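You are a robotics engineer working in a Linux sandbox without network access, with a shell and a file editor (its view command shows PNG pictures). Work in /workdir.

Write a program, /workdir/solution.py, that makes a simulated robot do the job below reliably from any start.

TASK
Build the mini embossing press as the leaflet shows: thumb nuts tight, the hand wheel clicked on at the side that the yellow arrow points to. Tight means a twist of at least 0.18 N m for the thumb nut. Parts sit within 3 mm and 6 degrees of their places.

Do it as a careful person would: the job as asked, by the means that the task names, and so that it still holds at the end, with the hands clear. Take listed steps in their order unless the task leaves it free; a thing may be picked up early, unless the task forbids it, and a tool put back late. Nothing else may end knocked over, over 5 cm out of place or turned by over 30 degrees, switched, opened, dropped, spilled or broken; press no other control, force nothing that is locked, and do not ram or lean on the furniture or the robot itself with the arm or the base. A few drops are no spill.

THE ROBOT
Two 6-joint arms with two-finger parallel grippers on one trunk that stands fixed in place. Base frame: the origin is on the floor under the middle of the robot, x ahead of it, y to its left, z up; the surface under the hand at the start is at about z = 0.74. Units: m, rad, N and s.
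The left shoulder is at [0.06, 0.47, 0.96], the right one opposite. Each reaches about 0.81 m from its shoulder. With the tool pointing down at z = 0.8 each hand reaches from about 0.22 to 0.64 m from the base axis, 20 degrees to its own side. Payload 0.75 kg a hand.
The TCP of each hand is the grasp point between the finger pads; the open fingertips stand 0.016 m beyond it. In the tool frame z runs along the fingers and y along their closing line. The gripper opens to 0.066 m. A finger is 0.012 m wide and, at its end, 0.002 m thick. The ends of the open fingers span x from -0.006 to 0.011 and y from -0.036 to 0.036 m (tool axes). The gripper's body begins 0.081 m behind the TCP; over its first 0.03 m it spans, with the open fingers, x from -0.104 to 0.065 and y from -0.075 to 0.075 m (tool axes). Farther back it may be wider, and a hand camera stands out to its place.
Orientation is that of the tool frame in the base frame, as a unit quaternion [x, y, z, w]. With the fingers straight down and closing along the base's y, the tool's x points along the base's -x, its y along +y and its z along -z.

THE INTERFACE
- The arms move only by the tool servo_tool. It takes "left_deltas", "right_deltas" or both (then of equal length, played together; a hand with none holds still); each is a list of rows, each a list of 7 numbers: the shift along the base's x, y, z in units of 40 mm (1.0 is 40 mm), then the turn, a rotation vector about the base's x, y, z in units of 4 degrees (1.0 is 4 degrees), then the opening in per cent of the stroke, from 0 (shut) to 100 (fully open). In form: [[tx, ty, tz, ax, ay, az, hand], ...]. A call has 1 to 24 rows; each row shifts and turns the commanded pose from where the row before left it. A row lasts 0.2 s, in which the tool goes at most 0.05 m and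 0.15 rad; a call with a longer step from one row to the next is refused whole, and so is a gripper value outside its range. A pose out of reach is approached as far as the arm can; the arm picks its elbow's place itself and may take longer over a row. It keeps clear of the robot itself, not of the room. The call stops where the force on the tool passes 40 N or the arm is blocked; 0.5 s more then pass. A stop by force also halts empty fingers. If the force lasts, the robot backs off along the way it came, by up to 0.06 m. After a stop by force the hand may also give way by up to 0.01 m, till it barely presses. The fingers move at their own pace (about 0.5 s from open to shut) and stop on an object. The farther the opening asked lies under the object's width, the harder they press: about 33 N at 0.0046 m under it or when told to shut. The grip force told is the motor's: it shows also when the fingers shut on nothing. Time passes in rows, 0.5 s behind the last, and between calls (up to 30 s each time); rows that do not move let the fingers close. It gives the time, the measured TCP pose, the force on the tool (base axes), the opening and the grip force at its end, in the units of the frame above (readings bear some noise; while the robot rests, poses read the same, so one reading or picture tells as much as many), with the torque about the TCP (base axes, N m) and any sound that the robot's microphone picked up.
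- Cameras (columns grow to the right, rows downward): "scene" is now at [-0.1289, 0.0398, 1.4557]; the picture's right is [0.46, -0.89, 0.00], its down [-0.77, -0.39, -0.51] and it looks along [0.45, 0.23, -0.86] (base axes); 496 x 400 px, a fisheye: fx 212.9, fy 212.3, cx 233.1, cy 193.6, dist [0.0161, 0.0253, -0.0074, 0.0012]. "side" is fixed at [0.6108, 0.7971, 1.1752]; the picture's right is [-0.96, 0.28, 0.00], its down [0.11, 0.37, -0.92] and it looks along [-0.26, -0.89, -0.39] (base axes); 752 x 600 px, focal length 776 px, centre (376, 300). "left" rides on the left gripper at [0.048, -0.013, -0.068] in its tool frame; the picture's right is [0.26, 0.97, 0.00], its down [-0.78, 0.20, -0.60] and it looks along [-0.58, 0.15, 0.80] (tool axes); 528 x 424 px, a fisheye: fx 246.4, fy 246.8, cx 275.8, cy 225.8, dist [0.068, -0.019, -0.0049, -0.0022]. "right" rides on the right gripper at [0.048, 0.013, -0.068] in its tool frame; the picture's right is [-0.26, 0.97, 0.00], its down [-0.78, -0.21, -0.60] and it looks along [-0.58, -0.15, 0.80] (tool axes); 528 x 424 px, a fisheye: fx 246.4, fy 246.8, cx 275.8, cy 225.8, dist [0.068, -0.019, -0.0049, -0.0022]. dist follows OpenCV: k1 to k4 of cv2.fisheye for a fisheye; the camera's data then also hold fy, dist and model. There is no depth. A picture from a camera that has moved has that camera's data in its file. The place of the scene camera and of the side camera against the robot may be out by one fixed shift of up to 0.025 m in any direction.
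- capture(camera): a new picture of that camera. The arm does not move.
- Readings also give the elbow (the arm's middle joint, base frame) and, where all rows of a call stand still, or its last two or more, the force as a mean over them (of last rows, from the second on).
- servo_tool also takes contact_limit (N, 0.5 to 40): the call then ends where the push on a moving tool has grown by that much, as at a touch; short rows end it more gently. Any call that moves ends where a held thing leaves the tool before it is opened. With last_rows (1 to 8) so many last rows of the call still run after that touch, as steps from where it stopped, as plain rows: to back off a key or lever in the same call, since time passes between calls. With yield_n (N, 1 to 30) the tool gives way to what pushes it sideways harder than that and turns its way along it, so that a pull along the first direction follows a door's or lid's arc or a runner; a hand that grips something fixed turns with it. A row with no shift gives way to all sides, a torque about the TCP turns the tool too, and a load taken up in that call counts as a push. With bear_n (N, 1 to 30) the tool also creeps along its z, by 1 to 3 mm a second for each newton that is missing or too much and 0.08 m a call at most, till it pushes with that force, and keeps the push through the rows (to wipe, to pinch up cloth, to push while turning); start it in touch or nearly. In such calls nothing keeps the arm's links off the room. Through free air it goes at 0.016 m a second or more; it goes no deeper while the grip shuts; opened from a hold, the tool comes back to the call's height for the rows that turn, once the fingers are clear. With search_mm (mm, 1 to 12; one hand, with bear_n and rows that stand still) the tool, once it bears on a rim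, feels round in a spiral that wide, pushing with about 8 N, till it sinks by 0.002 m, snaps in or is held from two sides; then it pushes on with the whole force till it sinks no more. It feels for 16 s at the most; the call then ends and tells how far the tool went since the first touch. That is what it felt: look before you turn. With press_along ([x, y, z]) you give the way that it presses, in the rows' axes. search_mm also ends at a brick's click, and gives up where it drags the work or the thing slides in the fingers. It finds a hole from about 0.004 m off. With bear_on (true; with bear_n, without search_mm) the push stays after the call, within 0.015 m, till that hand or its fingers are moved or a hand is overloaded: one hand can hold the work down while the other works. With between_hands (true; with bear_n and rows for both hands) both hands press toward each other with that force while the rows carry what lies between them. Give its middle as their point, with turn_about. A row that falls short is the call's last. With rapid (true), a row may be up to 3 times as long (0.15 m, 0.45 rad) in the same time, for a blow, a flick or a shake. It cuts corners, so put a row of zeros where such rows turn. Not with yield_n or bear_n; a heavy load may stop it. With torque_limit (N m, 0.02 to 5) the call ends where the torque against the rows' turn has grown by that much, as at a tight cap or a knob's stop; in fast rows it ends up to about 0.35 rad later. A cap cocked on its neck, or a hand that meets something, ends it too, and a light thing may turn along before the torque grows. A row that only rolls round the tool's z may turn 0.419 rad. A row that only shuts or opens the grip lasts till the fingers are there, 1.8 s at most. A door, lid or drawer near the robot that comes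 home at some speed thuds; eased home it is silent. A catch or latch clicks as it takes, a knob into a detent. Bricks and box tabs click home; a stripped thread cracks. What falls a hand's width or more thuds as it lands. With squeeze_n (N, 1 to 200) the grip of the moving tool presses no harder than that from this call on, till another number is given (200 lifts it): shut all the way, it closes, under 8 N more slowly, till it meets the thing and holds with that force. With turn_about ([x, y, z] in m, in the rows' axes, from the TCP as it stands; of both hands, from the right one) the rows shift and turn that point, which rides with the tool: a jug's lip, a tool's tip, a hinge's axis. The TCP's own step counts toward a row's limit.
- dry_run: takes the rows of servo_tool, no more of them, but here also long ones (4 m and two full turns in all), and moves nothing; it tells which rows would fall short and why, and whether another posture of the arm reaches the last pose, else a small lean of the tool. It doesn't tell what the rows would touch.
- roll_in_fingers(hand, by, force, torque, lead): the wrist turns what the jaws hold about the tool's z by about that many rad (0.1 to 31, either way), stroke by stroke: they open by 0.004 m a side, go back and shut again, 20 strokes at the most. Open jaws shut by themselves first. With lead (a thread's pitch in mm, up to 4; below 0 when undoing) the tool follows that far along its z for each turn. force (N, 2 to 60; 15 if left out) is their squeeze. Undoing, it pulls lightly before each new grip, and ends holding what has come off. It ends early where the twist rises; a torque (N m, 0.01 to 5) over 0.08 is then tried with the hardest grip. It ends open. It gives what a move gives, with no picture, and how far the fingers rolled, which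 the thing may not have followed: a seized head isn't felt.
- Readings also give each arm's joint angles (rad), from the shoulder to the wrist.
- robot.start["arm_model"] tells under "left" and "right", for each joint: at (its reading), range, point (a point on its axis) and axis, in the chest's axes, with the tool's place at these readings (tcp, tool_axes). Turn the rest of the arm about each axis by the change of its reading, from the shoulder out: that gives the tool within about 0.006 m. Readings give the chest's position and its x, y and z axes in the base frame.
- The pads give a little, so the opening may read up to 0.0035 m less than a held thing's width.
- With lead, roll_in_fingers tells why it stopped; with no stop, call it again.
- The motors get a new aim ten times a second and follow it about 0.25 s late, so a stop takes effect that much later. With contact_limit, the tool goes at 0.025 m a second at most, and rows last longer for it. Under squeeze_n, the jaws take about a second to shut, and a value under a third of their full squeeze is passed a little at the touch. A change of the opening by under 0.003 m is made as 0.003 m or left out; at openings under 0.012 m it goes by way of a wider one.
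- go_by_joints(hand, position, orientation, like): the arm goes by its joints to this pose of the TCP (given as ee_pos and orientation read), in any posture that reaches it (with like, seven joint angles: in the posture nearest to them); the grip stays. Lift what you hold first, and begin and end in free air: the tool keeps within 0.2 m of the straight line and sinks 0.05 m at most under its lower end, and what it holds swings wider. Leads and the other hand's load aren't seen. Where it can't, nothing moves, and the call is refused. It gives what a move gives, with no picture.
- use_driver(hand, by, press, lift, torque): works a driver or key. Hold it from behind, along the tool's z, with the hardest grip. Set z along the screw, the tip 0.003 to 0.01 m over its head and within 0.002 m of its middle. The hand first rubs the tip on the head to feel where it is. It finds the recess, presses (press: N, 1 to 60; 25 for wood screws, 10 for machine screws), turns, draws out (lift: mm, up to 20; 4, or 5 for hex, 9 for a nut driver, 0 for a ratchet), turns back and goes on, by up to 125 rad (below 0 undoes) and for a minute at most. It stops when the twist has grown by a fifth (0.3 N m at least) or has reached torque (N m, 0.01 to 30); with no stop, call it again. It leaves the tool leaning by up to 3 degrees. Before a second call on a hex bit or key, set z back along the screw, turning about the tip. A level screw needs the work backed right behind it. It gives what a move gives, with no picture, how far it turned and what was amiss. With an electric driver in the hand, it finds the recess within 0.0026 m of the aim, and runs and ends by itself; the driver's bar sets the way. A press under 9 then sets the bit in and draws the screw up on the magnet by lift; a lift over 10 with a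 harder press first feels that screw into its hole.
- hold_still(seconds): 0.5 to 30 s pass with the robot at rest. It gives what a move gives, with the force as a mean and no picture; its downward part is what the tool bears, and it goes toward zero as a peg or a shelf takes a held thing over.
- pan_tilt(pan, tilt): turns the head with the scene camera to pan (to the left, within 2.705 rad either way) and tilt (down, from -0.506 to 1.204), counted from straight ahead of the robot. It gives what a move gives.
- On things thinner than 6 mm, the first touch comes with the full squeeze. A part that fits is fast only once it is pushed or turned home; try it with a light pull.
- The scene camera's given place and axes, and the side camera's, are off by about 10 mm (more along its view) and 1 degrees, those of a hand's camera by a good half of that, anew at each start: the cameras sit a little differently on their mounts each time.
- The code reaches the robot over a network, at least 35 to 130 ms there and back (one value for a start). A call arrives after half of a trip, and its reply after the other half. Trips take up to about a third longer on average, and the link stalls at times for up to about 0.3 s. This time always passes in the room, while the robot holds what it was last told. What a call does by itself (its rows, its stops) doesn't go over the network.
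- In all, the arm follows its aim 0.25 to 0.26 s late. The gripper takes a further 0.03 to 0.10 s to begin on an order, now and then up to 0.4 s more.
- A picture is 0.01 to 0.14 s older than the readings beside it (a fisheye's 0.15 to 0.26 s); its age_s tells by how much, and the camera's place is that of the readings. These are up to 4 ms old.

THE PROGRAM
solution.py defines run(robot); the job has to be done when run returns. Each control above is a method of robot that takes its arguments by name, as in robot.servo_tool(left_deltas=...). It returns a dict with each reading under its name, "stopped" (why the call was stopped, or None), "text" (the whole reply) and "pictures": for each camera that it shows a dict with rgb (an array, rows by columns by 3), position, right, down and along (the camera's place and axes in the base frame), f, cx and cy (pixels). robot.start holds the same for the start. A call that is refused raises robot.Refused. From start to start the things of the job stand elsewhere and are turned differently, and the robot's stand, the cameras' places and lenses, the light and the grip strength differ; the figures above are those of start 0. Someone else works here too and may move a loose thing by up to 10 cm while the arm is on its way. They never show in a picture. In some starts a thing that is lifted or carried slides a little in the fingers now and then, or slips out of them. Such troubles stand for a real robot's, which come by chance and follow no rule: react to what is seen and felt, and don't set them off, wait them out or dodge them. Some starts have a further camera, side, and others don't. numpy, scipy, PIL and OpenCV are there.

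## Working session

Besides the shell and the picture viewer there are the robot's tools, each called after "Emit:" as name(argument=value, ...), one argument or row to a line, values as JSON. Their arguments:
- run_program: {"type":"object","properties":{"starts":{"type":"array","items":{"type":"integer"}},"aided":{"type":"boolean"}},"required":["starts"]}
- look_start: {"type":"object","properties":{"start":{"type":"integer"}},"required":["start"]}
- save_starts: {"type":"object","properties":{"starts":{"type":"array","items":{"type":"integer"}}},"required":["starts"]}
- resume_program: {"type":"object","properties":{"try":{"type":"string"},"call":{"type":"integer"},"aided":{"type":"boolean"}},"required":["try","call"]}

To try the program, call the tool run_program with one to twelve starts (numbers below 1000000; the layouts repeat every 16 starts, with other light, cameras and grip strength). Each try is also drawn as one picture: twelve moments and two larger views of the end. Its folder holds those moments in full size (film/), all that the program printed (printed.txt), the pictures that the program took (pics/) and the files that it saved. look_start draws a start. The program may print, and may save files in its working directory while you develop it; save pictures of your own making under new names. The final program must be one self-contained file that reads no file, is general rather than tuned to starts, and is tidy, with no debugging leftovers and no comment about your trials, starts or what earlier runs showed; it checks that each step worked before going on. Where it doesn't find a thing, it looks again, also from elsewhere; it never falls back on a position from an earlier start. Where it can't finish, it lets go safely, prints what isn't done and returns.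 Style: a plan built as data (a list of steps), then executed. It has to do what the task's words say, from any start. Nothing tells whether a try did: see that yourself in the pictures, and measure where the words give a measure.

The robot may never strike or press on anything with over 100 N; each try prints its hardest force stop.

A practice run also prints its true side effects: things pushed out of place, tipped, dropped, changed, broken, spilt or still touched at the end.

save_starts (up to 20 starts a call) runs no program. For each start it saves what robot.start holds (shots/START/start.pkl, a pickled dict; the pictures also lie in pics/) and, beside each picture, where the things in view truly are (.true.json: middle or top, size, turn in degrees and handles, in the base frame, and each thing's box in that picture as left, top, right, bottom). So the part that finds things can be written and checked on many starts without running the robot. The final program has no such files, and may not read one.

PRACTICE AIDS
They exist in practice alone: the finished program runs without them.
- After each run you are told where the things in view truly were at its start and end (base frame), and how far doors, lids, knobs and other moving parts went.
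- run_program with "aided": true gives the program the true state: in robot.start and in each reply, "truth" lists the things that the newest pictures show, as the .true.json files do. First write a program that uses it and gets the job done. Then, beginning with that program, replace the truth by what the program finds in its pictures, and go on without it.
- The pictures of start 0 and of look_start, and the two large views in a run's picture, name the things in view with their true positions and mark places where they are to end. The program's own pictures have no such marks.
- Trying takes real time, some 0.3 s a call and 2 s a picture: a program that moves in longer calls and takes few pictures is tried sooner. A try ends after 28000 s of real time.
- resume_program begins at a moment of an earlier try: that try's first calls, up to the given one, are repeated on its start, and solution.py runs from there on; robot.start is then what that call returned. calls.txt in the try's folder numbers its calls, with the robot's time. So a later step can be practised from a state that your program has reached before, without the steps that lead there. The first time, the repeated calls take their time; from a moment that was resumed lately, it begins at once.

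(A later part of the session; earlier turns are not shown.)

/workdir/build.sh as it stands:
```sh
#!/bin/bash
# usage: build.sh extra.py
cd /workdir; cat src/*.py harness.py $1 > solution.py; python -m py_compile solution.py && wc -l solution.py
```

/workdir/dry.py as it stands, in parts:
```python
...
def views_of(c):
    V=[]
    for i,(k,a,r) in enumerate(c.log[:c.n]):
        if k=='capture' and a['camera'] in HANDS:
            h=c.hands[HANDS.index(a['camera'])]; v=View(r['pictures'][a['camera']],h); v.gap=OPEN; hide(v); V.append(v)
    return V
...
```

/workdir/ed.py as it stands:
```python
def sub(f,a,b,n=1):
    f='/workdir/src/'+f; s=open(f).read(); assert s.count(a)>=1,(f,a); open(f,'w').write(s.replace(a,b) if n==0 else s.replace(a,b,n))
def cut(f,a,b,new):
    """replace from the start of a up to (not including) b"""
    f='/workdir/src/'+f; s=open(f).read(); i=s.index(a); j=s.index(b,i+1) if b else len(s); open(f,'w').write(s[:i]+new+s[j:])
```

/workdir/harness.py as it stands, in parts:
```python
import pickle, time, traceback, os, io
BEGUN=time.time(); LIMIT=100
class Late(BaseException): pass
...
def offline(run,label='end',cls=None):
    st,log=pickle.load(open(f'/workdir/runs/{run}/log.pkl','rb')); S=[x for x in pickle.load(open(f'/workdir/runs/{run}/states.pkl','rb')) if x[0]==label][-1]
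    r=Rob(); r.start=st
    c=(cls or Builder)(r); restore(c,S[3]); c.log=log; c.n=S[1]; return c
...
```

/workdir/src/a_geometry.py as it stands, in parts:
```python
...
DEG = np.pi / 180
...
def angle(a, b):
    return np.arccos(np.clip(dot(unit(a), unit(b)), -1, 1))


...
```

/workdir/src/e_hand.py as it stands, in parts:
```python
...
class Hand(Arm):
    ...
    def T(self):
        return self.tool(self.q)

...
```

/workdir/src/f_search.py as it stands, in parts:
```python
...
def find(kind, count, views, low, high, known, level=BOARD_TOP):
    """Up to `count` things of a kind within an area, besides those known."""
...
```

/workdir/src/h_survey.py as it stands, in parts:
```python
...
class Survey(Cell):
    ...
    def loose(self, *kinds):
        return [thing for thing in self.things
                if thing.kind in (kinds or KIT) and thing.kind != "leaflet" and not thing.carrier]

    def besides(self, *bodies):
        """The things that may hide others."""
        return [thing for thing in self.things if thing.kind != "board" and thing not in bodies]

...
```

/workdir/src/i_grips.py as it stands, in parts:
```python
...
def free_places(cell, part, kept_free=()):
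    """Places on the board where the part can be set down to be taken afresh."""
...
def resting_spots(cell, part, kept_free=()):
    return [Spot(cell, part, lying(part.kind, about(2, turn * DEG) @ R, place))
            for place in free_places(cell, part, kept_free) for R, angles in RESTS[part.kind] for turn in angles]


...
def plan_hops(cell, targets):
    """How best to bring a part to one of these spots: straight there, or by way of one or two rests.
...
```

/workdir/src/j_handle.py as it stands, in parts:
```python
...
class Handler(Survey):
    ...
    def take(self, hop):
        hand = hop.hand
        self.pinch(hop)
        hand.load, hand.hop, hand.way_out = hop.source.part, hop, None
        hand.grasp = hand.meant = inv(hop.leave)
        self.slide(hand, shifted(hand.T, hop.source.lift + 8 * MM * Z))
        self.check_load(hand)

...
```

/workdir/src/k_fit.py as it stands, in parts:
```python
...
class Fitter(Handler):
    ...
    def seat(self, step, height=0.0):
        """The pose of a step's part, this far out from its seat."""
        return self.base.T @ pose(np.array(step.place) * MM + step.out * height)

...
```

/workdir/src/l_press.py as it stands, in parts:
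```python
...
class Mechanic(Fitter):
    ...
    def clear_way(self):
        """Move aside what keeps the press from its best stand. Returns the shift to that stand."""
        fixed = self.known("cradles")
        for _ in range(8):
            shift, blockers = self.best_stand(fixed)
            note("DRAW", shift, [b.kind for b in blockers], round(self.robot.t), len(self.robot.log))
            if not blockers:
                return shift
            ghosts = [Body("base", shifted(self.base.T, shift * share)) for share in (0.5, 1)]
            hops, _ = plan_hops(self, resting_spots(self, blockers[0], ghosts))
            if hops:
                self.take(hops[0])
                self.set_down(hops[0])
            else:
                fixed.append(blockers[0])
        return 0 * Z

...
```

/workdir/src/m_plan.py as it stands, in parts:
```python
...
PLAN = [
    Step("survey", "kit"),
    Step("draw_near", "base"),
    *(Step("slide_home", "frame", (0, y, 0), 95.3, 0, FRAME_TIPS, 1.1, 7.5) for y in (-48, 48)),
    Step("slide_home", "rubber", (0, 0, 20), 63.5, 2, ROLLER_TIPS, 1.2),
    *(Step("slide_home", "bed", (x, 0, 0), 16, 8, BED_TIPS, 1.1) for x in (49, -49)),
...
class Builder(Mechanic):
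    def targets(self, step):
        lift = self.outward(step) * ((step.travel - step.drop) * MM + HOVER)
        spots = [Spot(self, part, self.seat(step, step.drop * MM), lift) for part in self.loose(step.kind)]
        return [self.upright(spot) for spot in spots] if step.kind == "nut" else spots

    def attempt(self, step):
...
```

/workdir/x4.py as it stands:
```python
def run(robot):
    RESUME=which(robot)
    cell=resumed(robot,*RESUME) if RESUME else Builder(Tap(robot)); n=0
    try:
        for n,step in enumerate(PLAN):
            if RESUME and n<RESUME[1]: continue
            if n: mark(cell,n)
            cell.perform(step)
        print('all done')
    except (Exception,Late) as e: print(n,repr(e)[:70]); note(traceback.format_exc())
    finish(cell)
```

```bash
cd /workdir; python - <<'E'
from ed import *
sub('l_press.py',"""            hops, _ = plan_hops(self, resting_spots(self, blockers[0], ghosts))
""","""            stands = blockers[0].T[2, 2] > 0.9
            hops, _ = plan_hops(self, [spot for spot in resting_spots(self, blockers[0], ghosts)
                                       if spot.T[2, 2] > 0.9 or not stands])
""")
sub('../harness.py','LIMIT=100','LIMIT=135')
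E
export OMP_NUM_THREADS=1; (python dry.py 016_start0 016_start4) > o1.txt 2>&1 & (python dry.py 016_start6 016_start2) > o2.txt 2>&1; wait; tail -n 5 o1.txt o2.txt; ./build.sh x4.py
```

```text
==> o1.txt <==
Traceback (most recent call last):
  File "/workdir/dry.py", line 46, in <module>
    c=offline(run,label,Dry)
  File "<string>", line 38, in offline
FileNotFoundError: [Errno 2] No such file or directory: '/workdir/runs/016_start4/log.pkl'

==> o2.txt <==
Traceback (most recent call last):
  File "/workdir/dry.py", line 46, in <module>
    c=offline(run,label,Dry)
  File "<string>", line 38, in offline
FileNotFoundError: [Errno 2] No such file or directory: '/workdir/runs/016_start2/log.pkl'
2453 solution.py
```

```bash
cd /workdir; head -2 o1.txt; ls runs | grep 016; df -h . | tail -1; du -sh runs
```

```text
016_start0 bas:[-96. -24.]['nut', 'nut'];[-104.  -16.]['nut'];[-104.  -16.][]|fra:l24 0.3|fra:l12 0.2|rub:l0 0.2|bed:l24,l6 2.1;l6 1.1[13s]|bed:r6 0.3|blo:l18 1.1|blo:l24,l0 2.4;l0 0.9|ste:r12 0.1|bri:r6 1.3|nut:r0 0.5|nut:r0 0.5|nut:l0 0.4|nut:r42,l42,l0 4.5;l42,l0 2.5;l0 0.4|whe:r6 0.2;braceTrue t=1094
Traceback (most recent call last):
016_start0
016_start11
016_start15
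016_start6
/dev/vda        252G  3.6G   78G   5% /
2.2G	runs
```

```bash
cd /workdir; cat > t53.py <<'E'
from dry import *
import dry as D
c=offline('016_start0',1,Dry)
V=views_of(c); c.things=[t for t in c.things if t.kind!='nut']; c.things+=find('nut',4,V,c.low,c.high,c.besides())
c.robot.log=[]; c.robot.t=0
dev.note=lambda *a:None
D.note=dev.note
def show(): print([(np.round(n.T[:3,3],3).tolist(),int(angle(n.T[:3,2],Z)/DEG)) for n in c.loose('nut')])
show()
for k,step in enumerate(PLAN[1:14]):
    c.step=step; c.attempt(step)
    if k==0: show()
show()
E
OMP_NUM_THREADS=1 python t53.py
```

```text
[([0.447, -0.148, 0.757], 3), ([0.439, -0.095, 0.757], 1), ([0.31, -0.012, 0.757], 1), ([0.297, 0.07, 0.757], 1)]
[([0.447, -0.148, 0.757], 3), ([0.439, -0.095, 0.757], 1), ([0.316, -0.093, 0.757], 0), ([0.43, 0.227, 0.757], 0)]
[([0.439, -0.095, 0.757], 1)]
```

```bash
cd /workdir; cat >> t53.py <<'E'
step=PLAN[14]; print(c.base.T[:3,3], c.seat(step)[:3,3])
n=c.loose('nut')[0]
print(np.round(free_places(c,n),3))
hops,cost=plan_hops(c,c.targets(step))
for h in hops: print(h.hand.name,h.source.T[:3,3],int(angle(h.source.T[:3,2],Z)/DEG),int(angle(h.source.T[:3,:3]@h.take[:3,2],-Z)/DEG),'->',np.round(h.target.T[:3,3],3).tolist(),int(angle(h.target.T[:3,2],Z)/DEG),int(angle(h.target.T[:3,:3]@h.leave[:3,2],-Z)/DEG),round(h.cost,2))
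E
sed -i 's/^print(np.round(free_places(c,n),3))/print(np.round(free_places(c,n),3).tolist())/' t53.py; OMP_NUM_THREADS=1 python t53.py
```

```text
[([0.447, -0.148, 0.757], 3), ([0.439, -0.095, 0.757], 1), ([0.31, -0.012, 0.757], 1), ([0.297, 0.07, 0.757], 1)]
[([0.447, -0.148, 0.757], 3), ([0.439, -0.095, 0.757], 1), ([0.316, -0.093, 0.757], 0), ([0.43, 0.227, 0.757], 0)]
[([0.439, -0.095, 0.757], 1)]
[0.39 0.01 0.77] [0.41 0.06 0.86]
[[0.317, 0.139, 0.749], [0.525, 0.002, 0.749], [0.428, -0.109, 0.749], [0.397, 0.139, 0.749], [0.525, 0.082, 0.749]]
right [ 0.44 -0.1   0.76] 1 40 -> [0.525, 0.002, 0.757] 0 42 1.17
left [0.52 0.   0.76] 0 42 -> [0.317, 0.139, 0.757] 0 42 1.33
left [0.32 0.14 0.76] 0 0 -> [0.413, 0.062, 0.869] 0 0 0.44
```

Emit:
run_program(
  starts=[32,33,34,35,36,37,38,39,40,42,45,47],
)

```text
start 32: the program did not end by itself; ended at 76 s after 36 calls; force stops 0; side effects: none; picture: runs/021_start32/film.png
truly, at the start (base frame, m): side frame middle [0.535, 0.155, 0.788], turned -90.0 degrees; bearing block middle [0.461, 0.317, 0.761], turned 95.0 degrees; feed bed middle [0.622, 0.308, 0.764], turned 84.0 degrees; side frame middle [0.535, 0.213, 0.788], turned -90.0 degrees; bearing block middle [0.6, 0.108, 0.761], turned -11.0 degrees; feed bed middle [0.581, -0.26, 0.766], turned -155.0 degrees; rubber roller middle [0.349, 0.225, 0.765], turned 4.0 degrees; steel roller middle [0.349, -0.166, 0.765], turned 4.0 degrees; top bridge middle [0.551, -0.118, 0.774], turned -155.0 degrees; thumb nut middle [0.292, 0.07, 0.756], turned -156.0 degrees; thumb nut middle [0.306, -0.012, 0.756], turned -18.0 degrees; thumb nut middle [0.435, -0.095, 0.756], turned -90.0 degrees; thumb nut middle [0.443, -0.148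, 0.756], turned -143.0 degrees; hand wheel middle [0.425, -0.239, 0.775], turned 15.0 degrees; grey project board middle [0.45, 0.03, 0.753], turned -90.0 degrees; press base middle [0.485, 0.03, 0.805], turned -90.0 degrees
truly, at the end (base frame, m): side frame middle [0.535, 0.155, 0.788], turned -90.0 degrees; bearing block middle [0.461, 0.317, 0.761], turned 95.0 degrees; feed bed middle [0.622, 0.308, 0.764], turned 84.0 degrees; side frame middle [0.535, 0.213, 0.788], turned -90.0 degrees; bearing block middle [0.6, 0.108, 0.761], turned -11.0 degrees; feed bed middle [0.581, -0.26, 0.766], turned -155.0 degrees; rubber roller middle [0.349, 0.225, 0.765], turned 4.0 degrees; steel roller middle [0.349, -0.166, 0.765], turned 4.0 degrees; top bridge middle [0.551, -0.118, 0.774], turned -155.0 degrees; thumb nut middle [0.292, 0.07, 0.756], turned -156.0 degrees; thumb nut middle [0.306, -0.012, 0.756], turned -18.0 degrees; thumb nut middle [0.435, -0.095, 0.756], turned -90.0 degrees; thumb nut middle [0.443, -0.148, 0.756], turned -143.0 degrees; hand wheel middle [0.425, -0.239, 0.775], turned 15.0 degrees; grey project board middle [0.45, 0.03, 0.753], turned -90.0 degrees; press base middle [0.485, 0.03, 0.805], turned -90.0 degrees

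start 33: the program did not end by itself; ended at 73 s after 35 calls; force stops 0; side effects: none; picture: runs/021_start33/film.png
truly, at the start (base frame, m): side frame middle [0.535, 0.205, 0.788], turned -90.0 degrees; bearing block middle [0.294, 0.089, 0.761], turned 90.0 degrees; feed bed middle [0.51, 0.399, 0.766], turned -25.0 degrees; side frame middle [0.535, 0.263, 0.788], turned -90.0 degrees; bearing block middle [0.559, 0.319, 0.761], turned -81.0 degrees; feed bed middle [0.514, -0.199, 0.766], turned 25.0 degrees; rubber roller middle [0.349, 0.275, 0.765], turned 4.0 degrees; steel roller middle [0.349, -0.116, 0.765], turned 4.0 degrees; top bridge middle [0.535, -0.08, 0.774], turned -90.0 degrees; thumb nut middle [0.393, 0.214, 0.756], turned 82.0 degrees; thumb nut middle [0.34, 0.045, 0.756], turned -90.0 degrees; thumb nut middle [0.447, -0.054, 0.756], turned 149.0 degrees; thumb nut middle [0.436, -0.138, 0.756], turned 165.0 degrees; hand wheel middle [0.425, -0.189, 0.775], turned 14.0 degrees; grey project board middle [0.45, 0.08, 0.753], turned -90.0 degrees; press base middle [0.485, 0.08, 0.805], turned -90.0 degrees
truly, at the end (base frame, m): side frame middle [0.535, 0.205, 0.788], turned -90.0 degrees; bearing block middle [0.294, 0.089, 0.761], turned 90.0 degrees; feed bed middle [0.51, 0.399, 0.766], turned -25.0 degrees; side frame middle [0.535, 0.263, 0.788], turned -90.0 degrees; bearing block middle [0.559, 0.319, 0.761], turned -81.0 degrees; feed bed middle [0.514, -0.199, 0.766], turned 25.0 degrees; rubber roller middle [0.349, 0.275, 0.765], turned 4.0 degrees; steel roller middle [0.349, -0.116, 0.765], turned 4.0 degrees; top bridge middle [0.535, -0.08, 0.774], turned -90.0 degrees; thumb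 nut middle [0.393, 0.214, 0.756], turned 82.0 degrees; thumb nut middle [0.34, 0.045, 0.756], turned -90.0 degrees; thumb nut middle [0.447, -0.054, 0.756], turned 149.0 degrees; thumb nut middle [0.436, -0.138, 0.756], turned 165.0 degrees; hand wheel middle [0.425, -0.189, 0.775], turned 14.0 degrees; press base middle [0.485, 0.08, 0.805], turned -90.0 degrees; grey project board middle [0.45, 0.08, 0.753], turned -90.0 degrees

start 34: the program ran to its end; ended at 2878 s after 1526 calls; force stops 0; side effects: mp bridge is still touched; mp nut0 is still touched; picture: runs/021_start34/film.png
truly, at the start (base frame, m): side frame middle [0.585, 0.055, 0.788], turned -90.0 degrees; bearing block middle [0.472, 0.208, 0.761], turned 120.0 degrees; feed bed middle [0.606, 0.208, 0.766], turned -113.0 degrees; side frame middle [0.585, 0.113, 0.788], turned -90.0 degrees; bearing block middle [0.375, -0.035, 0.761], turned -78.0 degrees; feed bed middle [0.552, -0.38, 0.766], turned 6.0 degrees; rubber roller middle [0.399, 0.125, 0.765], turned 4.0 degrees; steel roller middle [0.399, -0.266, 0.765], turned 4.0 degrees; top bridge middle [0.611, -0.285, 0.771], turned -1.0 degrees; thumb nut middle [0.42, 0.04, 0.756], turned 0.0 degrees; thumb nut middle [0.39, -0.105, 0.756], turned -90.0 degrees; thumb nut middle [0.506, -0.243, 0.756], turned -23.0 degrees; thumb nut middle [0.454, -0.263, 0.756], turned -170.0 degrees; hand wheel middle [0.475, -0.339, 0.775], turned 14.0 degrees; grey project board middle [0.5, -0.07, 0.753], turned -90.0 degrees; press base middle [0.535, -0.07, 0.805], turned -90.0 degrees
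truly, at the end (base frame, m): side frame middle [0.426, -0.065, 0.804], turned -87.0 degrees; bearing block middle [0.426, -0.065, 0.805], turned 93.0 degrees; feed bed middle [0.38, -0.116, 0.782], turned -87.0 degrees; side frame middle [0.432, -0.161, 0.804], turned -87.0 degrees; bearing block middle [0.432, -0.162, 0.803], turned 93.0 degrees; feed bed middle [0.478, -0.111, 0.782], turned 93.0 degrees; rubber roller middle [0.429, -0.112, 0.785], turned -174.0 degrees; steel roller middle [0.43, -0.125, 0.823], turned 149.0 degrees; top bridge middle [0.429, -0.113, 0.851], turned -87.0 degrees; thumb nut middle [0.453, -0.064, 0.862], turned -59.0 degrees; thumb nut middle [0.399, -0.067, 0.865], turned 163.0 degrees; thumb nut middle [0.405, -0.163, 0.86], turned 59.0 degrees; thumb nut middle [0.459, -0.16, 0.864], turned -55.0 degrees; hand wheel middle [0.473, -0.339, 0.776], turned 0.0 degrees; press base middle [0.429, -0.113, 0.805], turned -87.0 degrees; grey project board middle [0.499, -0.071, 0.753], turned -90.0 degrees
16 Late()

start 35: the program ran to its end; ended at 2817 s after 1688 calls; force stops 0; side effects: mp nut1 is still touched; picture: runs/021_start35/film.png
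truly, at the start (base frame, m): side frame middle [0.535, 0.055, 0.788], turned -90.0 degrees; bearing block middle [0.632, -0.043, 0.75], turned 67.0 degrees; feed bed middle [0.456, 0.249, 0.766], turned -84.0 degrees; side frame middle [0.535, 0.113, 0.788], turned -90.0 degrees; bearing block middle [0.593, 0.283, 0.75], turned -20.0 degrees; feed bed middle [0.589, -0.45, 0.757], turned -51.0 degrees; rubber roller middle [0.349, 0.125, 0.765], turned 4.0 degrees; steel roller middle [0.349, -0.265, 0.765], turned 4.0 degrees; top bridge middle [0.535, -0.23, 0.774], turned -90.0 degrees; thumb nut middle [0.307, -0.006, 0.756], turned 42.0 degrees; thumb nut middle [0.298, -0.086, 0.756], turned -45.0 degrees; thumb nut middle [0.465, -0.203, 0.756], turned 59.0 degrees; thumb nut middle [0.403, -0.238, 0.756], turned 115.0 degrees; hand wheel middle [0.425, -0.339, 0.775], turned 14.0 degrees; grey project board middle [0.45, -0.07, 0.753], turned -90.0 degrees; press base middle [0.485, -0.07, 0.805], turned -90.0 degrees
truly, at the end (base frame, m): side frame middle [0.383, -0.039, 0.804], turned -92.0 degrees; bearing block middle [0.383, -0.039, 0.803], turned -92.0 degrees; feed bed middle [0.333, -0.087, 0.782], turned 88.0 degrees; side frame middle [0.38, -0.136, 0.804], turned 88.0 degrees; bearing block middle [0.38, -0.136, 0.803], turned 88.0 degrees; feed bed middle [0.43, -0.089, 0.782], turned 89.0 degrees; rubber roller middle [0.382, -0.087, 0.785], turned -2.0 degrees; steel roller middle [0.381, -0.097, 0.822], turned 1.0 degrees; top bridge middle [0.381, -0.088, 0.851], turned 88.0 degrees; thumb nut middle [0.41, -0.04, 0.86], turned 42.0 degrees; thumb nut middle [0.356, -0.039, 0.861], turned 164.0 degrees; thumb nut middle [0.407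, -0.136, 0.86], turned 39.0 degrees; thumb nut middle [0.353, -0.135, 0.86], turned 130.0 degrees; hand wheel middle [0.425, -0.338, 0.776], turned 0.0 degrees; press base middle [0.382, -0.087, 0.805], turned -92.0 degrees; grey project board middle [0.451, -0.069, 0.753], turned -90.0 degrees
18 Late()

start 36: the program ran to its end; ended at 2132 s after 1116 calls; force stops 1, the hardest at 40 N; side effects: none; picture: runs/021_start36/film.png
truly, at the start (base frame, m): side frame middle [0.535, 0.155, 0.788], turned -90.0 degrees; bearing block middle [0.631, 0.049, 0.75], turned 73.0 degrees; feed bed middle [0.492, 0.348, 0.766], turned 113.0 degrees; side frame middle [0.535, 0.213, 0.788], turned -90.0 degrees; bearing block middle [0.596, 0.27, 0.761], turned -42.0 degrees; feed bed middle [0.55, -0.29, 0.766], turned 94.0 degrees; rubber roller middle [0.349, 0.225, 0.765], turned 4.0 degrees; steel roller middle [0.349, -0.166, 0.765], turned 4.0 degrees; top bridge middle [0.577, -0.159, 0.771], turned -115.0 degrees; thumb nut middle [0.314, 0.11, 0.756], turned -54.0 degrees; thumb nut middle [0.294, 0.048, 0.756], turned 34.0 degrees; thumb nut middle [0.435, -0.095, 0.756], turned -90.0 degrees; thumb nut middle [0.412, -0.182, 0.756], turned 38.0 degrees; hand wheel middle [0.425, -0.239, 0.775], turned 15.0 degrees; grey project board middle [0.45, 0.03, 0.753], turned -90.0 degrees; press base middle [0.485, 0.03, 0.805], turned -90.0 degrees
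truly, at the end (base frame, m): side frame middle [0.405, 0.05, 0.804], turned -90.0 degrees; bearing block middle [0.405, 0.051, 0.803], turned -90.0 degrees; feed bed middle [0.455, 0.001, 0.782], turned -90.0 degrees; side frame middle [0.405, -0.047, 0.804], turned -90.0 degrees; bearing block middle [0.405, -0.048, 0.803], turned -90.0 degrees; feed bed middle [0.356, 0.001, 0.782], turned 90.0 degrees; rubber roller middle [0.405, 0.002, 0.785], turned 2.0 degrees; steel roller middle [0.405, -0.01, 0.822], turned 0.0 degrees; top bridge middle [0.406, 0.002, 0.851], turned -90.0 degrees; thumb nut middle [0.379, 0.05, 0.86], turned -156.0 degrees; thumb nut middle [0.432, -0.047, 0.86], turned 4.0 degrees; thumb nut middle [0.433, 0.049, 0.86], turned -66.0 degrees; thumb nut middle [0.378, -0.046, 0.86], turned 168.0 degrees; hand wheel middle [0.406, -0.078, 0.822], turned 179.0 degrees; grey project board middle [0.45, 0.03, 0.753], turned -90.0 degrees
all done

start 37: the program ran to its end; ended at 3364 s after 1630 calls; force stops 1, the hardest at 40 N; side effects: mp nut3 is still touched; picture: runs/021_start37/film.png
truly, at the start (base frame, m): side frame middle [0.585, 0.205, 0.788], turned -90.0 degrees; bearing block middle [0.513, 0.437, 0.752], turned 97.0 degrees; feed bed middle [0.604, 0.321, 0.766], turned 96.0 degrees; side frame middle [0.585, 0.263, 0.788], turned -90.0 degrees; bearing block middle [0.456, 0.341, 0.761], turned 75.0 degrees; feed bed middle [0.622, -0.22, 0.766], turned 25.0 degrees; rubber roller middle [0.399, 0.275, 0.765], turned 4.0 degrees; steel roller middle [0.399, -0.116, 0.765], turned 4.0 degrees; top bridge middle [0.585, -0.08, 0.774], turned -90.0 degrees; thumb nut middle [0.36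, 0.134, 0.756], turned -157.0 degrees; thumb nut middle [0.366, 0.019, 0.756], turned 169.0 degrees; thumb nut middle [0.493, -0.029, 0.756], turned -104.0 degrees; thumb nut middle [0.479, -0.137, 0.756], turned 2.0 degrees; hand wheel middle [0.475, -0.189, 0.775], turned 15.0 degrees; grey project board middle [0.5, 0.08, 0.753], turned -90.0 degrees; press base middle [0.535, 0.08, 0.805], turned -90.0 degrees
truly, at the end (base frame, m): side frame middle [0.425, 0.06, 0.804], turned -110.0 degrees; bearing block middle [0.458, 0.152, 0.803], turned 70.0 degrees; feed bed middle [0.488, 0.09, 0.782], turned -110.0 degrees; side frame middle [0.458, 0.151, 0.804], turned -110.0 degrees; bearing block middle [0.426, 0.06, 0.803], turned -110.0 degrees; feed bed middle [0.395, 0.123, 0.782], turned 71.0 degrees; rubber roller middle [0.441, 0.105, 0.785], turned 158.0 degrees; steel roller middle [0.439, 0.097, 0.822], turned -19.0 degrees; top bridge middle [0.441, 0.106, 0.851], turned -110.0 degrees; thumb nut middle [0.451, 0.051, 0.86], turned 69.0 degrees; thumb nut middle [0.4, 0.069, 0.86], turned 154.0 degrees; thumb nut middle [0.483, 0.142, 0.86], turned 25.0 degrees; thumb nut middle [0.432, 0.16, 0.861], turned 72.0 degrees; hand wheel middle [0.477, -0.191, 0.776], turned 0.0 degrees; press base middle [0.442, 0.106, 0.805], turned -110.0 degrees; grey project board middle [0.502, 0.078, 0.753], turned -90.0 degrees
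18 Late()

start 38: the program ran to its end; ended at 887 s after 448 calls; force stops 0; side effects: none; picture: runs/021_start38/film.png
truly, at the start (base frame, m): side frame middle [0.535, 0.155, 0.788], turned -90.0 degrees; bearing block middle [0.627, 0.043, 0.753], turned 98.0 degrees; feed bed middle [0.625, 0.263, 0.764], turned -89.0 degrees; side frame middle [0.535, 0.213, 0.788], turned -90.0 degrees; bearing block middle [0.468, 0.323, 0.761], turned -103.0 degrees; feed bed middle [0.547, -0.324, 0.763], turned -126.0 degrees; rubber roller middle [0.349, 0.225, 0.765], turned 4.0 degrees; steel roller middle [0.349, -0.166, 0.765], turned 4.0 degrees; top bridge middle [0.544, -0.201, 0.771], turned -178.0 degrees; thumb nut middle [0.297, 0.12, 0.756], turned 70.0 degrees; thumb nut middle [0.313, 0.01, 0.756], turned -32.0 degrees; thumb nut middle [0.459, -0.084, 0.756], turned -173.0 degrees; thumb nut middle [0.405, -0.134, 0.756], turned 139.0 degrees; hand wheel middle [0.425, -0.239, 0.775], turned 15.0 degrees; press base middle [0.485, 0.03, 0.805], turned -90.0 degrees; grey project board middle [0.45, 0.03, 0.753], turned -90.0 degrees
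truly, at the end (base frame, m): side frame middle [0.484, -0.017, 0.804], turned -90.0 degrees; bearing block middle [0.627, 0.043, 0.753], turned 98.0 degrees; feed bed middle [0.625, 0.263, 0.764], turned -89.0 degrees; side frame middle [0.485, 0.079, 0.804], turned -90.0 degrees; bearing block middle [0.468, 0.323, 0.761], turned -103.0 degrees; feed bed middle [0.547, -0.324, 0.763], turned -126.0 degrees; rubber roller middle [0.484, 0.03, 0.785], turned 0.0 degrees; steel roller middle [0.349, -0.166, 0.765], turned 4.0 degrees; top bridge middle [0.544, -0.201, 0.771], turned -178.0 degrees; thumb nut middle [0.297, 0.12, 0.756], turned 70.0 degrees; thumb nut middle [0.336, 0.106, 0.756], turned -66.0 degrees; thumb nut middle [0.313, -0.099, 0.756], turned 88.0 degrees; thumb nut middle [0.405, -0.134, 0.756], turned 139.0 degrees; hand wheel middle [0.425, -0.239, 0.775], turned 15.0 degrees; press base middle [0.485, 0.03, 0.805], turned -90.0 degrees; grey project board middle [0.45, 0.03, 0.753], turned -90.0 degrees
5 Trouble('no way to bring the bed to its place')

start 39: the program ran to its end; ended at 2837 s after 1616 calls; force stops 0; side effects: none; picture: runs/021_start39/film.png
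truly, at the start (base frame, m): side frame middle [0.535, 0.155, 0.788], turned -90.0 degrees; bearing block middle [0.512, 0.292, 0.761], turned -71.0 degrees; feed bed middle [0.572, 0.3, 0.766], turned -81.0 degrees; side frame middle [0.535, 0.213, 0.788], turned -90.0 degrees; bearing block middle [0.527, 0.39, 0.75], turned 4.0 degrees; feed bed middle [0.515, -0.284, 0.766], turned 85.0 degrees; rubber roller middle [0.349, 0.225, 0.765], turned 4.0 degrees; steel roller middle [0.349, -0.165, 0.765], turned 4.0 degrees; top bridge middle [0.603, -0.156, 0.769], turned -93.0 degrees; thumb nut middle [0.304, 0.015, 0.756], turned -112.0 degrees; thumb nut middle [0.33, -0.056, 0.756], turned 32.0 degrees; thumb nut middle [0.435, -0.095, 0.756], turned -90.0 degrees; thumb nut middle [0.414, -0.145, 0.756], turned -13.0 degrees; hand wheel middle [0.425, -0.239, 0.775], turned 15.0 degrees; grey project board middle [0.45, 0.03, 0.753], turned -90.0 degrees; press base middle [0.485, 0.03, 0.805], turned -90.0 degrees
truly, at the end (base frame, m): side frame middle [0.381, -0.042, 0.804], turned -91.0 degrees; bearing block middle [0.381, -0.043, 0.803], turned 89.0 degrees; feed bed middle [0.431, 0.006, 0.782], turned -91.0 degrees; side frame middle [0.382, 0.055, 0.804], turned -91.0 degrees; bearing block middle [0.382, 0.055, 0.803], turned 89.0 degrees; feed bed middle [0.333, 0.007, 0.782], turned 89.0 degrees; rubber roller middle [0.381, 0.007, 0.785], turned 3.0 degrees; steel roller middle [0.381, -0.006, 0.822], turned 0.0 degrees; top bridge middle [0.382, 0.007, 0.851], turned -91.0 degrees; thumb nut middle [0.355, 0.055, 0.86], turned -16.0 degrees; thumb nut middle [0.408, -0.042, 0.86], turned 108.0 degrees; thumb nut middle [0.409, 0.054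, 0.86], turned -127.0 degrees; thumb nut middle [0.354, -0.041, 0.86], turned 11.0 degrees; hand wheel middle [0.381, -0.073, 0.822], turned 0.0 degrees; press base middle [0.382, 0.006, 0.805], turned -91.0 degrees; grey project board middle [0.451, 0.028, 0.753], turned -90.0 degrees
all done

start 40: the program ran to its end; ended at 2471 s after 1459 calls; force stops 0; side effects: none; picture: runs/021_start40/film.png
truly, at the start (base frame, m): side frame middle [0.485, 0.055, 0.788], turned -90.0 degrees; bearing block middle [0.39, 0.285, 0.752], turned -97.0 degrees; feed bed middle [0.434, 0.179, 0.766], turned 163.0 degrees; side frame middle [0.485, 0.113, 0.788], turned -90.0 degrees; bearing block middle [0.266, 0.02, 0.761], turned 175.0 degrees; feed bed middle [0.385, -0.454, 0.757], turned 120.0 degrees; rubber roller middle [0.299, 0.125, 0.765], turned 4.0 degrees; steel roller middle [0.299, -0.265, 0.765], turned 4.0 degrees; top bridge middle [0.545, -0.353, 0.767], turned 179.0 degrees; thumb nut middle [0.309, 0.036, 0.756], turned -112.0 degrees; thumb nut middle [0.264, -0.146, 0.756], turned -128.0 degrees; thumb nut middle [0.462, -0.228, 0.756], turned -118.0 degrees; thumb nut middle [0.385, -0.255, 0.756], turned -90.0 degrees; hand wheel middle [0.375, -0.339, 0.775], turned 14.0 degrees; press base middle [0.435, -0.07, 0.805], turned -90.0 degrees; grey project board middle [0.4, -0.07, 0.753], turned -90.0 degrees
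truly, at the end (base frame, m): side frame middle [0.362, -0.157, 0.804], turned -103.0 degrees; bearing block middle [0.383, -0.062, 0.803], turned -104.0 degrees; feed bed middle [0.325, -0.098, 0.782], turned -103.0 degrees; side frame middle [0.384, -0.062, 0.804], turned -103.0 degrees; bearing block middle [0.362, -0.156, 0.805], turned -103.0 degrees; feed bed middle [0.42, -0.121, 0.782], turned 78.0 degrees; rubber roller middle [0.373, -0.111, 0.785], turned 167.0 degrees; steel roller middle [0.371, -0.119, 0.824], turned 139.0 degrees; top bridge middle [0.372, -0.11, 0.851], turned 77.0 degrees; thumb nut middle [0.388, -0.162, 0.861], turned 11.0 degrees; thumb nut middle [0.336, -0.15, 0.861], turned 83.0 degrees; thumb nut middle [0.357, -0.057, 0.865], turned -144.0 degrees; thumb nut middle [0.41, -0.069, 0.861], turned 170.0 degrees; hand wheel middle [0.373, -0.338, 0.776], turned -177.0 degrees; press base middle [0.373, -0.11, 0.805], turned -103.0 degrees; grey project board middle [0.399, -0.07, 0.753], turned -90.0 degrees
17 Trouble('stopped in row 3 (right hand): the held thing left the tool;

start 42: the program ran to its end; ended at 2074 s after 952 calls; force stops 0; side effects: none; picture: runs/021_start42/film.png
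truly, at the start (base frame, m): side frame middle [0.485, 0.155, 0.788], turned -90.0 degrees; bearing block middle [0.373, 0.271, 0.761], turned 150.0 degrees; feed bed middle [0.567, 0.332, 0.765], turned 130.0 degrees; side frame middle [0.485, 0.213, 0.788], turned -90.0 degrees; bearing block middle [0.556, 0.18, 0.761], turned -151.0 degrees; feed bed middle [0.468, -0.307, 0.765], turned -116.0 degrees; rubber roller middle [0.299, 0.225, 0.765], turned 4.0 degrees; steel roller middle [0.299, -0.166, 0.765], turned 4.0 degrees; top bridge middle [0.529, -0.109, 0.772], turned -160.0 degrees; thumb nut middle [0.272, 0.012, 0.756], turned 41.0 degrees; thumb nut middle [0.264, -0.054, 0.756], turned 9.0 degrees; thumb nut middle [0.373, -0.071, 0.756], turned -147.0 degrees; thumb nut middle [0.347, -0.155, 0.756], turned -113.0 degrees; hand wheel middle [0.375, -0.239, 0.775], turned 14.0 degrees; press base middle [0.435, 0.03, 0.805], turned -90.0 degrees; grey project board middle [0.4, 0.03, 0.753], turned -90.0 degrees
truly, at the end (base frame, m): side frame middle [0.486, -0.029, 0.804], turned -43.0 degrees; bearing block middle [0.486, -0.029, 0.803], turned 137.0 degrees; feed bed middle [0.484, 0.039, 0.782], turned 136.0 degrees; side frame middle [0.415, 0.037, 0.804], turned -43.0 degrees; bearing block middle [0.415, 0.037, 0.803], turned -43.0 degrees; feed bed middle [0.417, -0.031, 0.782], turned 137.0 degrees; rubber roller middle [0.451, 0.004, 0.785], turned 47.0 degrees; steel roller middle [0.457, -0.002, 0.822], turned 47.0 degrees; top bridge middle [0.45, 0.005, 0.851], turned -43.0 degrees; thumb nut middle [0.397, 0.017, 0.86], turned -145.0 degrees; thumb nut middle [0.504, -0.009, 0.86], turned 115.0 degrees; thumb nut middle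 [0.467, -0.049, 0.86], turned 56.0 degrees; thumb nut middle [0.434, 0.056, 0.86], turned 13.0 degrees; hand wheel middle [0.375, -0.239, 0.776], turned -1.0 degrees; grey project board middle [0.4, 0.03, 0.753], turned -90.0 degrees; press base middle [0.45, 0.004, 0.805], turned -43.0 degrees
15 Trouble('no way to reach the nut')

start 45: the program ran to its end; ended at 2853 s after 1747 calls; force stops 0; side effects: mp nut2 is still touched; picture: runs/021_start45/film.png
truly, at the start (base frame, m): side frame middle [0.535, 0.055, 0.788], turned -90.0 degrees; bearing block middle [0.426, 0.192, 0.761], turned -166.0 degrees; feed bed middle [0.527, 0.243, 0.766], turned 22.0 degrees; side frame middle [0.535, 0.113, 0.788], turned -90.0 degrees; bearing block middle [0.342, -0.049, 0.761], turned -74.0 degrees; feed bed middle [0.464, -0.435, 0.757], turned -80.0 degrees; rubber roller middle [0.349, 0.125, 0.765], turned 4.0 degrees; steel roller middle [0.349, -0.266, 0.765], turned 4.0 degrees; top bridge middle [0.573, -0.22, 0.774], turned 124.0 degrees; thumb nut middle [0.292, 0.042, 0.756], turned 172.0 degrees; thumb nut middle [0.297, -0.115, 0.756], turned 87.0 degrees; thumb nut middle [0.458, -0.213, 0.756], turned 107.0 degrees; thumb nut middle [0.435, -0.255, 0.756], turned -90.0 degrees; hand wheel middle [0.425, -0.339, 0.775], turned 14.0 degrees; grey project board middle [0.45, -0.07, 0.753], turned -90.0 degrees; press base middle [0.485, -0.07, 0.805], turned -90.0 degrees
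truly, at the end (base frame, m): side frame middle [0.377, -0.127, 0.804], turned 89.0 degrees; bearing block middle [0.378, -0.03, 0.805], turned 89.0 degrees; feed bed middle [0.329, -0.078, 0.782], turned 89.0 degrees; side frame middle [0.378, -0.03, 0.804], turned -91.0 degrees; bearing block middle [0.376, -0.127, 0.803], turned 89.0 degrees; feed bed middle [0.426, -0.08, 0.782], turned -91.0 degrees; rubber roller middle [0.377, -0.077, 0.785], turned -1.0 degrees; steel roller middle [0.377, -0.089, 0.823], turned 144.0 degrees; top bridge middle [0.378, -0.078, 0.851], turned 89.0 degrees; thumb nut middle [0.351, -0.03, 0.862], turned -142.0 degrees; thumb nut middle [0.405, -0.031, 0.861], turned 78.0 degrees; thumb nut middle [0.404, -0.127, 0.862], turned -135.0 degrees; thumb nut middle [0.35, -0.126, 0.861], turned 153.0 degrees; hand wheel middle [0.423, -0.339, 0.776], turned 0.0 degrees; press base middle [0.378, -0.079, 0.805], turned -91.0 degrees; grey project board middle [0.449, -0.07, 0.753], turned -90.0 degrees
17 Late()

start 47: the program did not end by itself; ended at 135 s after 59 calls; force stops 0; side effects: none; picture: runs/021_start47/film.png
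truly, at the start (base frame, m): side frame middle [0.535, 0.005, 0.788], turned -90.0 degrees; bearing block middle [0.416, 0.175, 0.761], turned 20.0 degrees; feed bed middle [0.514, 0.125, 0.766], turned 29.0 degrees; side frame middle [0.535, 0.063, 0.788], turned -90.0 degrees; bearing block middle [0.41, -0.239, 0.761], turned 174.0 degrees; feed bed middle [0.483, -0.478, 0.763], turned -133.0 degrees; rubber roller middle [0.349, 0.075, 0.765], turned 4.0 degrees; steel roller middle [0.349, -0.315, 0.765], turned 4.0 degrees; top bridge middle [0.608, -0.281, 0.767], turned -116.0 degrees; thumb nut middle [0.319, -0.101, 0.756], turned -123.0 degrees; thumb nut middle [0.276, -0.153, 0.752], turned -89.0 degrees; thumb nut middle [0.451, -0.264, 0.756], turned 88.0 degrees; thumb nut middle [0.455, -0.329, 0.756], turned -49.0 degrees; hand wheel middle [0.425, -0.389, 0.775], turned 14.0 degrees; press base middle [0.485, -0.12, 0.805], turned -90.0 degrees; grey project board middle [0.45, -0.12, 0.753], turned -90.0 degrees
truly, at the end (base frame, m): side frame middle [0.535, 0.005, 0.788], turned -90.0 degrees; bearing block middle [0.416, 0.175, 0.761], turned 20.0 degrees; feed bed middle [0.514, 0.125, 0.766], turned 29.0 degrees; side frame middle [0.535, 0.063, 0.788], turned -90.0 degrees; bearing block middle [0.41, -0.239, 0.761], turned 174.0 degrees; feed bed middle [0.483, -0.478, 0.763], turned -133.0 degrees; rubber roller middle [0.349, 0.075, 0.765], turned 4.0 degrees; steel roller middle [0.349, -0.315, 0.765], turned 4.0 degrees; top bridge middle [0.608, -0.281, 0.767], turned -116.0 degrees; thumb nut middle [0.319, -0.101, 0.756], turned -123.0 degrees; thumb nut middle [0.276, -0.153, 0.752], turned -89.0 degrees; thumb nut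 middle [0.451, -0.264, 0.756], turned 88.0 degrees; thumb nut middle [0.455, -0.329, 0.756], turned -49.0 degrees; hand wheel middle [0.425, -0.389, 0.775], turned 14.0 degrees; press base middle [0.485, -0.12, 0.805], turned -90.0 degrees; grey project board middle [0.45, -0.12, 0.753], turned -90.0 degrees
```

```bash
cd /workdir; free -m; nproc; for s in 32 33 47; do echo == $s; ls runs/021_start$s | tr '\n' ' '; cat runs/021_start$s/printed.txt | tail -5; tail -3 runs/021_start$s/calls.txt | cut -c1-150; cat runs/021_start$s/notes.txt | tail -3; done; cat /sys/fs/cgroup/memory.max /sys/fs/cgroup/memory.events 2>/dev/null; dmesg 2>/dev/null | tail -5
```

```text
               total        used        free      shared  buff/cache   available
Mem:            3984         373        3548          13         300        3611
Swap:              0           0           0
2
== 32
calls.txt film film.png notes.txt pics printed.txt solution.py 34 73.3 s capture
35 76.3 s servo_tool
36 76.4 s capture
== 33
calls.txt film film.png notes.txt pics printed.txt solution.py 33 70.2 s capture
34 72.7 s servo_tool
35 72.8 s capture
== 47
calls.txt film film.png notes.txt pics printed.txt solution.py 57 129.6 s capture
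58 134.1 s servo_tool
59 135.4 s capture
```

```bash
cd /workdir; for s in 34 35 36 37 38 39 40 42 45; do echo == $s; grep -E "^MARK" runs/021_start$s/notes.txt | awk '{printf "%s:%s/%s ",$2,$3,$7} END {print "cpu",$6}'; grep -E "TROUBLE|STOPPED|SOUND" runs/021_start$s/notes.txt | cut -c1-130; done
```

```text
== 34
1:52/18:00 2:139/18:09 3:199/18:13 4:234/18:15 5:290/18:20 6:322/18:22 7:418/18:26 8:479/18:30 9:518/18:32 10:556/18:34 11:591/18:36 12:647/18:42 13:695/18:45 14:730/18:48 15:810/18:55 16:1244/19:40 end:1526/20:08 cpu 168
TROUBLE the bed is not where it should be 326      self.take(hops[0])     ~~~~~~~~~^^^^^^^^^   File "solution.py", line 1841, in t
   STOPPED 643 stopped in row 9 (right hand): the torque grew by the amount asked; the commanded pose is now the measured one
   STOPPED 691 stopped in row 7 (right hand): the torque grew by the amount asked; the commanded pose is now the measured one
   STOPPED 726 stopped in row 21 (right hand): the torque grew by the amount asked; the commanded pose is now the measured one
   STOPPED 806 stopped in row 11 (right hand): the torque grew by the amount asked; the commanded pose is now the measured one
== 35
1:64/18:04 2:125/18:09 3:186/18:12 4:228/18:14 5:269/18:16 6:302/18:18 7:332/18:20 8:397/18:23 9:527/18:30 10:563/18:32 11:597/18:33 12:657/18:40 13:749/18:52 14:825/18:57 15:942/19:06 16:1377/19:46 17:1408/19:48 18:1466/19:52 end:1688/20:10 cpu 188
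TROUBLE the block is not where it should be 456      self.take(hops[0])     ~~~~~~~~~^^^^^^^^^   File "solution.py", line 1841, in
   STOPPED 653 stopped in row 7 (right hand): the torque grew by the amount asked; the commanded pose is now the measured one
   STOPPED 745 stopped in row 8 (right hand): the torque grew by the amount asked; the commanded pose is now the measured one
   STOPPED 821 stopped in row 5 (right hand): the torque grew by the amount asked; the commanded pose is now the measured one
   STOPPED 938 stopped in row 8 (right hand): the torque grew by the amount asked; the commanded pose is now the measured one
== 36
1:48/17:58 2:82/18:04 3:129/18:09 4:166/18:11 5:205/18:13 6:240/18:15 7:271/18:17 8:304/18:19 9:391/18:23 10:429/18:25 11:462/18:27 12:552/18:36 13:666/18:45 14:755/18:51 15:875/18:59 16:909/19:02 17:952/19:05 18:1043/19:11 19:1077/19:13 20:1114/19:16 end:1116/19:16 cpu 130
   STOPPED 548 stopped in row 9 (right hand): the torque grew by the amount asked; the commanded pose is now the measured one
   STOPPED 662 stopped in row 8 (right hand): the torque grew by the amount asked; the commanded pose is now the measured one
   STOPPED 751 stopped in row 7 (left hand): the torque grew by the amount asked; the commanded pose is now the measured one
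   STOPPED 871 stopped in row 8 (left hand): the torque grew by the amount asked; the commanded pose is now the measured one
   STOPPED 963 stopped in row 3 (right hand): the force on the tool passed its limit at 40 N (the readings are from after the stop
TROUBLE stopped in row 3 (right hand): the force on the tool passed its limit at 40 N (the readings are from after the stop); the 
   SOUND 1107 snap
== 37
1:51/18:01 2:122/18:08 3:159/18:11 4:258/18:17 5:296/18:20 6:389/18:27 7:441/18:30 8:520/18:34 9:581/18:38 10:614/18:40 11:648/18:42 12:741/18:53 13:932/19:07 14:1023/19:13 15:1182/19:25 16:1295/19:35 17:1391/19:43 18:1421/19:46 end:1630/20:08 cpu 151
   STOPPED 737 stopped in row 8 (left hand): the torque grew by the amount asked; the commanded pose is now the measured one
   STOPPED 819 stopped in row 8 (left hand): the torque grew by the amount asked; the commanded pose is now the measured one
   STOPPED 820 stopped in row 3 (left hand): the held thing left the tool; the commanded pose is now the measured one
TROUBLE stopped in row 3 (left hand): the held thing left the tool; the commanded pose is now the measured one 820 line 2198, in s
   STOPPED 821 stopped in row 4 (left hand): the force on the tool passed its limit at 40 N (the readings are from after the stop)
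   STOPPED 871 stopped in row 8 (left hand): the torque grew by the amount asked; the commanded pose is now the measured one
   STOPPED 872 stopped in row 1 (left hand): the held thing left the tool; the commanded pose is now the measured one
TROUBLE stopped in row 1 (left hand): the held thing left the tool; the commanded pose is now the measured one 872    return self.
   STOPPED 928 stopped in row 13 (left hand): the torque grew by the amount asked; the commanded pose is now the measured one
   STOPPED 1019 stopped in row 9 (left hand): the torque grew by the amount asked; the commanded pose is now the measured one
TROUBLE the nut is not where it should be on the press 1086 ^^^^^^^   File "solution.py", line 2198, in screw_on     self.run_down
   STOPPED 1178 stopped in row 9 (left hand): the torque grew by the amount asked; the commanded pose is now the measured one
   STOPPED 1229 stopped in row 3 (left hand): the held thing left the tool; the commanded pose is now the measured one
TROUBLE stopped in row 3 (left hand): the held thing left the tool; the commanded pose is now the measured one 1229 e "solution.py
   STOPPED 1339 stopped in row 3 (left hand): the held thing left the tool; the commanded pose is now the measured one
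TROUBLE stopped in row 3 (left hand): the held thing left the tool; the commanded pose is now the measured one 1339 e "solution.py
== 38
1:47/18:01 2:266/18:14 3:304/18:16 4:345/18:18 5:385/18:20 end:448/18:23 cpu 117
TROUBLE the nut is not where it should be 76 ay     self.take(hops[0])     ~~~~~~~~~^^^^^^^^^   File "solution.py", line 1841, in 
TROUBLE no way to bring the bed to its place 385      raise Trouble("no way to bring the " + step.kind + " to its place") <run_pat
TROUBLE no way to bring the bed to its place 419      raise Trouble("no way to bring the " + step.kind + " to its place") <run_pat
TROUBLE no way to bring the bed to its place 448      raise Trouble("no way to bring the " + step.kind + " to its place") <run_pat
== 39
1:64/18:04 2:129/18:09 3:171/18:12 4:231/18:15 5:266/18:16 6:300/18:19 7:329/18:20 8:366/18:22 9:403/18:24 10:438/18:26 11:471/18:28 12:595/18:38 13:683/18:45 14:745/18:49 15:876/18:58 16:912/19:00 17:932/19:02 18:982/19:05 19:1574/19:57 20:1614/20:00 end:1616/20:00 cpu 147
   STOPPED 199 stopped in row 5 (left hand): the held thing left the tool; the commanded pose is now the measured one
TROUBLE stopped in row 5 (left hand): the held thing left the tool; the commanded pose is now the measured one 199 ed)     ~~~~~~~
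TROUBLE the nut is not where it should be 476      self.take(hops[0])     ~~~~~~~~~^^^^^^^^^   File "solution.py", line 1841, in t
   STOPPED 591 stopped in row 8 (right hand): the torque grew by the amount asked; the commanded pose is now the measured one
   STOPPED 679 stopped in row 13 (right hand): the torque grew by the amount asked; the commanded pose is now the measured one
   STOPPED 713 stopped in row 9 (left hand): the torque grew by the amount asked; the commanded pose is now the measured one
   STOPPED 741 stopped in row 4 (left hand): the torque grew by the amount asked; the commanded pose is now the measured one
   STOPPED 872 stopped in row 9 (left hand): the torque grew by the amount asked; the commanded pose is now the measured one
   STOPPED 1368 stopped in row 3 (left hand): the held thing left the tool; the commanded pose is now the measured one
TROUBLE stopped in row 3 (left hand): the held thing left the tool; the commanded pose is now the measured one 1368 e "solution.py
   SOUND 1607 snap
== 40
1:48/18:01 2:71/18:04 3:110/18:08 4:165/18:11 5:203/18:13 6:236/18:14 7:268/18:16 8:307/18:18 9:366/18:21 10:402/18:23 11:441/18:25 12:527/18:31 13:601/18:37 14:650/18:40 15:728/18:46 16:805/18:52 17:1112/19:26 end:1459/19:50 cpu 113
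   STOPPED 135 stopped in row 6 (left hand): the held thing left the tool; the commanded pose is now the measured one
TROUBLE stopped in row 6 (left hand): the held thing left the tool; the commanded pose is now the measured one 135 ^^^^^^^^^^^^^^^
   STOPPED 523 stopped in row 18 (right hand): the torque grew by the amount asked; the commanded pose is now the measured one
   STOPPED 597 stopped in row 10 (right hand): the torque grew by the amount asked; the commanded pose is now the measured one
   STOPPED 646 stopped in row 5 (right hand): the torque grew by the amount asked; the commanded pose is now the measured one
   STOPPED 724 stopped in row 14 (right hand): the torque grew by the amount asked; the commanded pose is now the measured one
TROUBLE the nut is not where it should be on the press 1252      return getattr(self, step.action)(step)            ~~~~~~~~~~~~~~
   STOPPED 1368 stopped in row 3 (right hand): the held thing left the tool; the commanded pose is now the measured one
TROUBLE stopped in row 3 (right hand): the held thing left the tool; the commanded pose is now the measured one 1368  "solution.py
   STOPPED 1456 stopped in row 3 (right hand): the held thing left the tool; the commanded pose is now the measured one
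TROUBLE stopped in row 3 (right hand): the held thing left the tool; the commanded pose is now the measured one 1456  "solution.py
== 42
1:50/18:00 2:89/18:05 3:126/18:09 4:164/18:12 5:199/18:13 6:229/18:15 7:258/18:17 8:296/18:19 9:336/18:22 10:370/18:24 11:407/18:26 12:487/18:34 13:579/18:42 14:663/18:49 15:888/19:05 end:952/19:08 cpu 128
   STOPPED 483 stopped in row 9 (right hand): the torque grew by the amount asked; the commanded pose is now the measured one
   STOPPED 528 stopped in row 16 (right hand): the torque grew by the amount asked; the commanded pose is now the measured one
   STOPPED 575 stopped in row 11 (right hand): the torque grew by the amount asked; the commanded pose is now the measured one
   STOPPED 659 stopped in row 9 (left hand): the torque grew by the amount asked; the commanded pose is now the measured one
TROUBLE the nut is not where it should be 685      self.take(hops[0])     ~~~~~~~~~^^^^^^^^^   File "solution.py", line 1841, in t
TROUBLE the nut is not where it should be on the press 782 ^^^^^^^   File "solution.py", line 2198, in screw_on     self.run_down(
   STOPPED 884 stopped in row 8 (left hand): the torque grew by the amount asked; the commanded pose is now the measured one
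TROUBLE no way to reach the nut 888      return getattr(self, step.action)(step)            ~~~~~~~~~~~~~~~~~~~~~~~~~~^^^^^^   Fil
TROUBLE no way to reach the nut 923      return getattr(self, step.action)(step)            ~~~~~~~~~~~~~~~~~~~~~~~~~~^^^^^^   Fil
TROUBLE no way to reach the nut 952      return getattr(self, step.action)(step)            ~~~~~~~~~~~~~~~~~~~~~~~~~~^^^^^^   Fil
== 45
1:52/18:01 2:177/18:11 3:242/18:14 4:283/18:16 5:320/18:18 6:354/18:19 7:387/18:21 8:425/18:23 9:465/18:26 10:498/18:27 11:574/18:31 12:627/18:34 13:689/18:39 14:763/18:44 15:891/18:53 16:1468/19:44 17:1499/19:46 end:1747/20:09 cpu 125
TROUBLE the nut is not where it should be 56 ay     self.take(hops[0])     ~~~~~~~~~^^^^^^^^^   File "solution.py", line 1841, in 
   STOPPED 509 stopped in row 6 (right hand): the held thing left the tool; the commanded pose is now the measured one
TROUBLE stopped in row 6 (right hand): the held thing left the tool; the commanded pose is now the measured one 509  File "solutio
   STOPPED 623 stopped in row 9 (right hand): the torque grew by the amount asked; the commanded pose is now the measured one
   STOPPED 685 stopped in row 7 (right hand): the torque grew by the amount asked; the commanded pose is now the measured one
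   STOPPED 759 stopped in row 7 (right hand): the torque grew by the amount asked; the commanded pose is now the measured one
   STOPPED 878 stopped in row 24 (right hand): the torque grew by the amount asked; the commanded pose is now the measured one
   STOPPED 887 stopped in row 3 (right hand): the torque grew by the amount asked; the commanded pose is now the measured one
```

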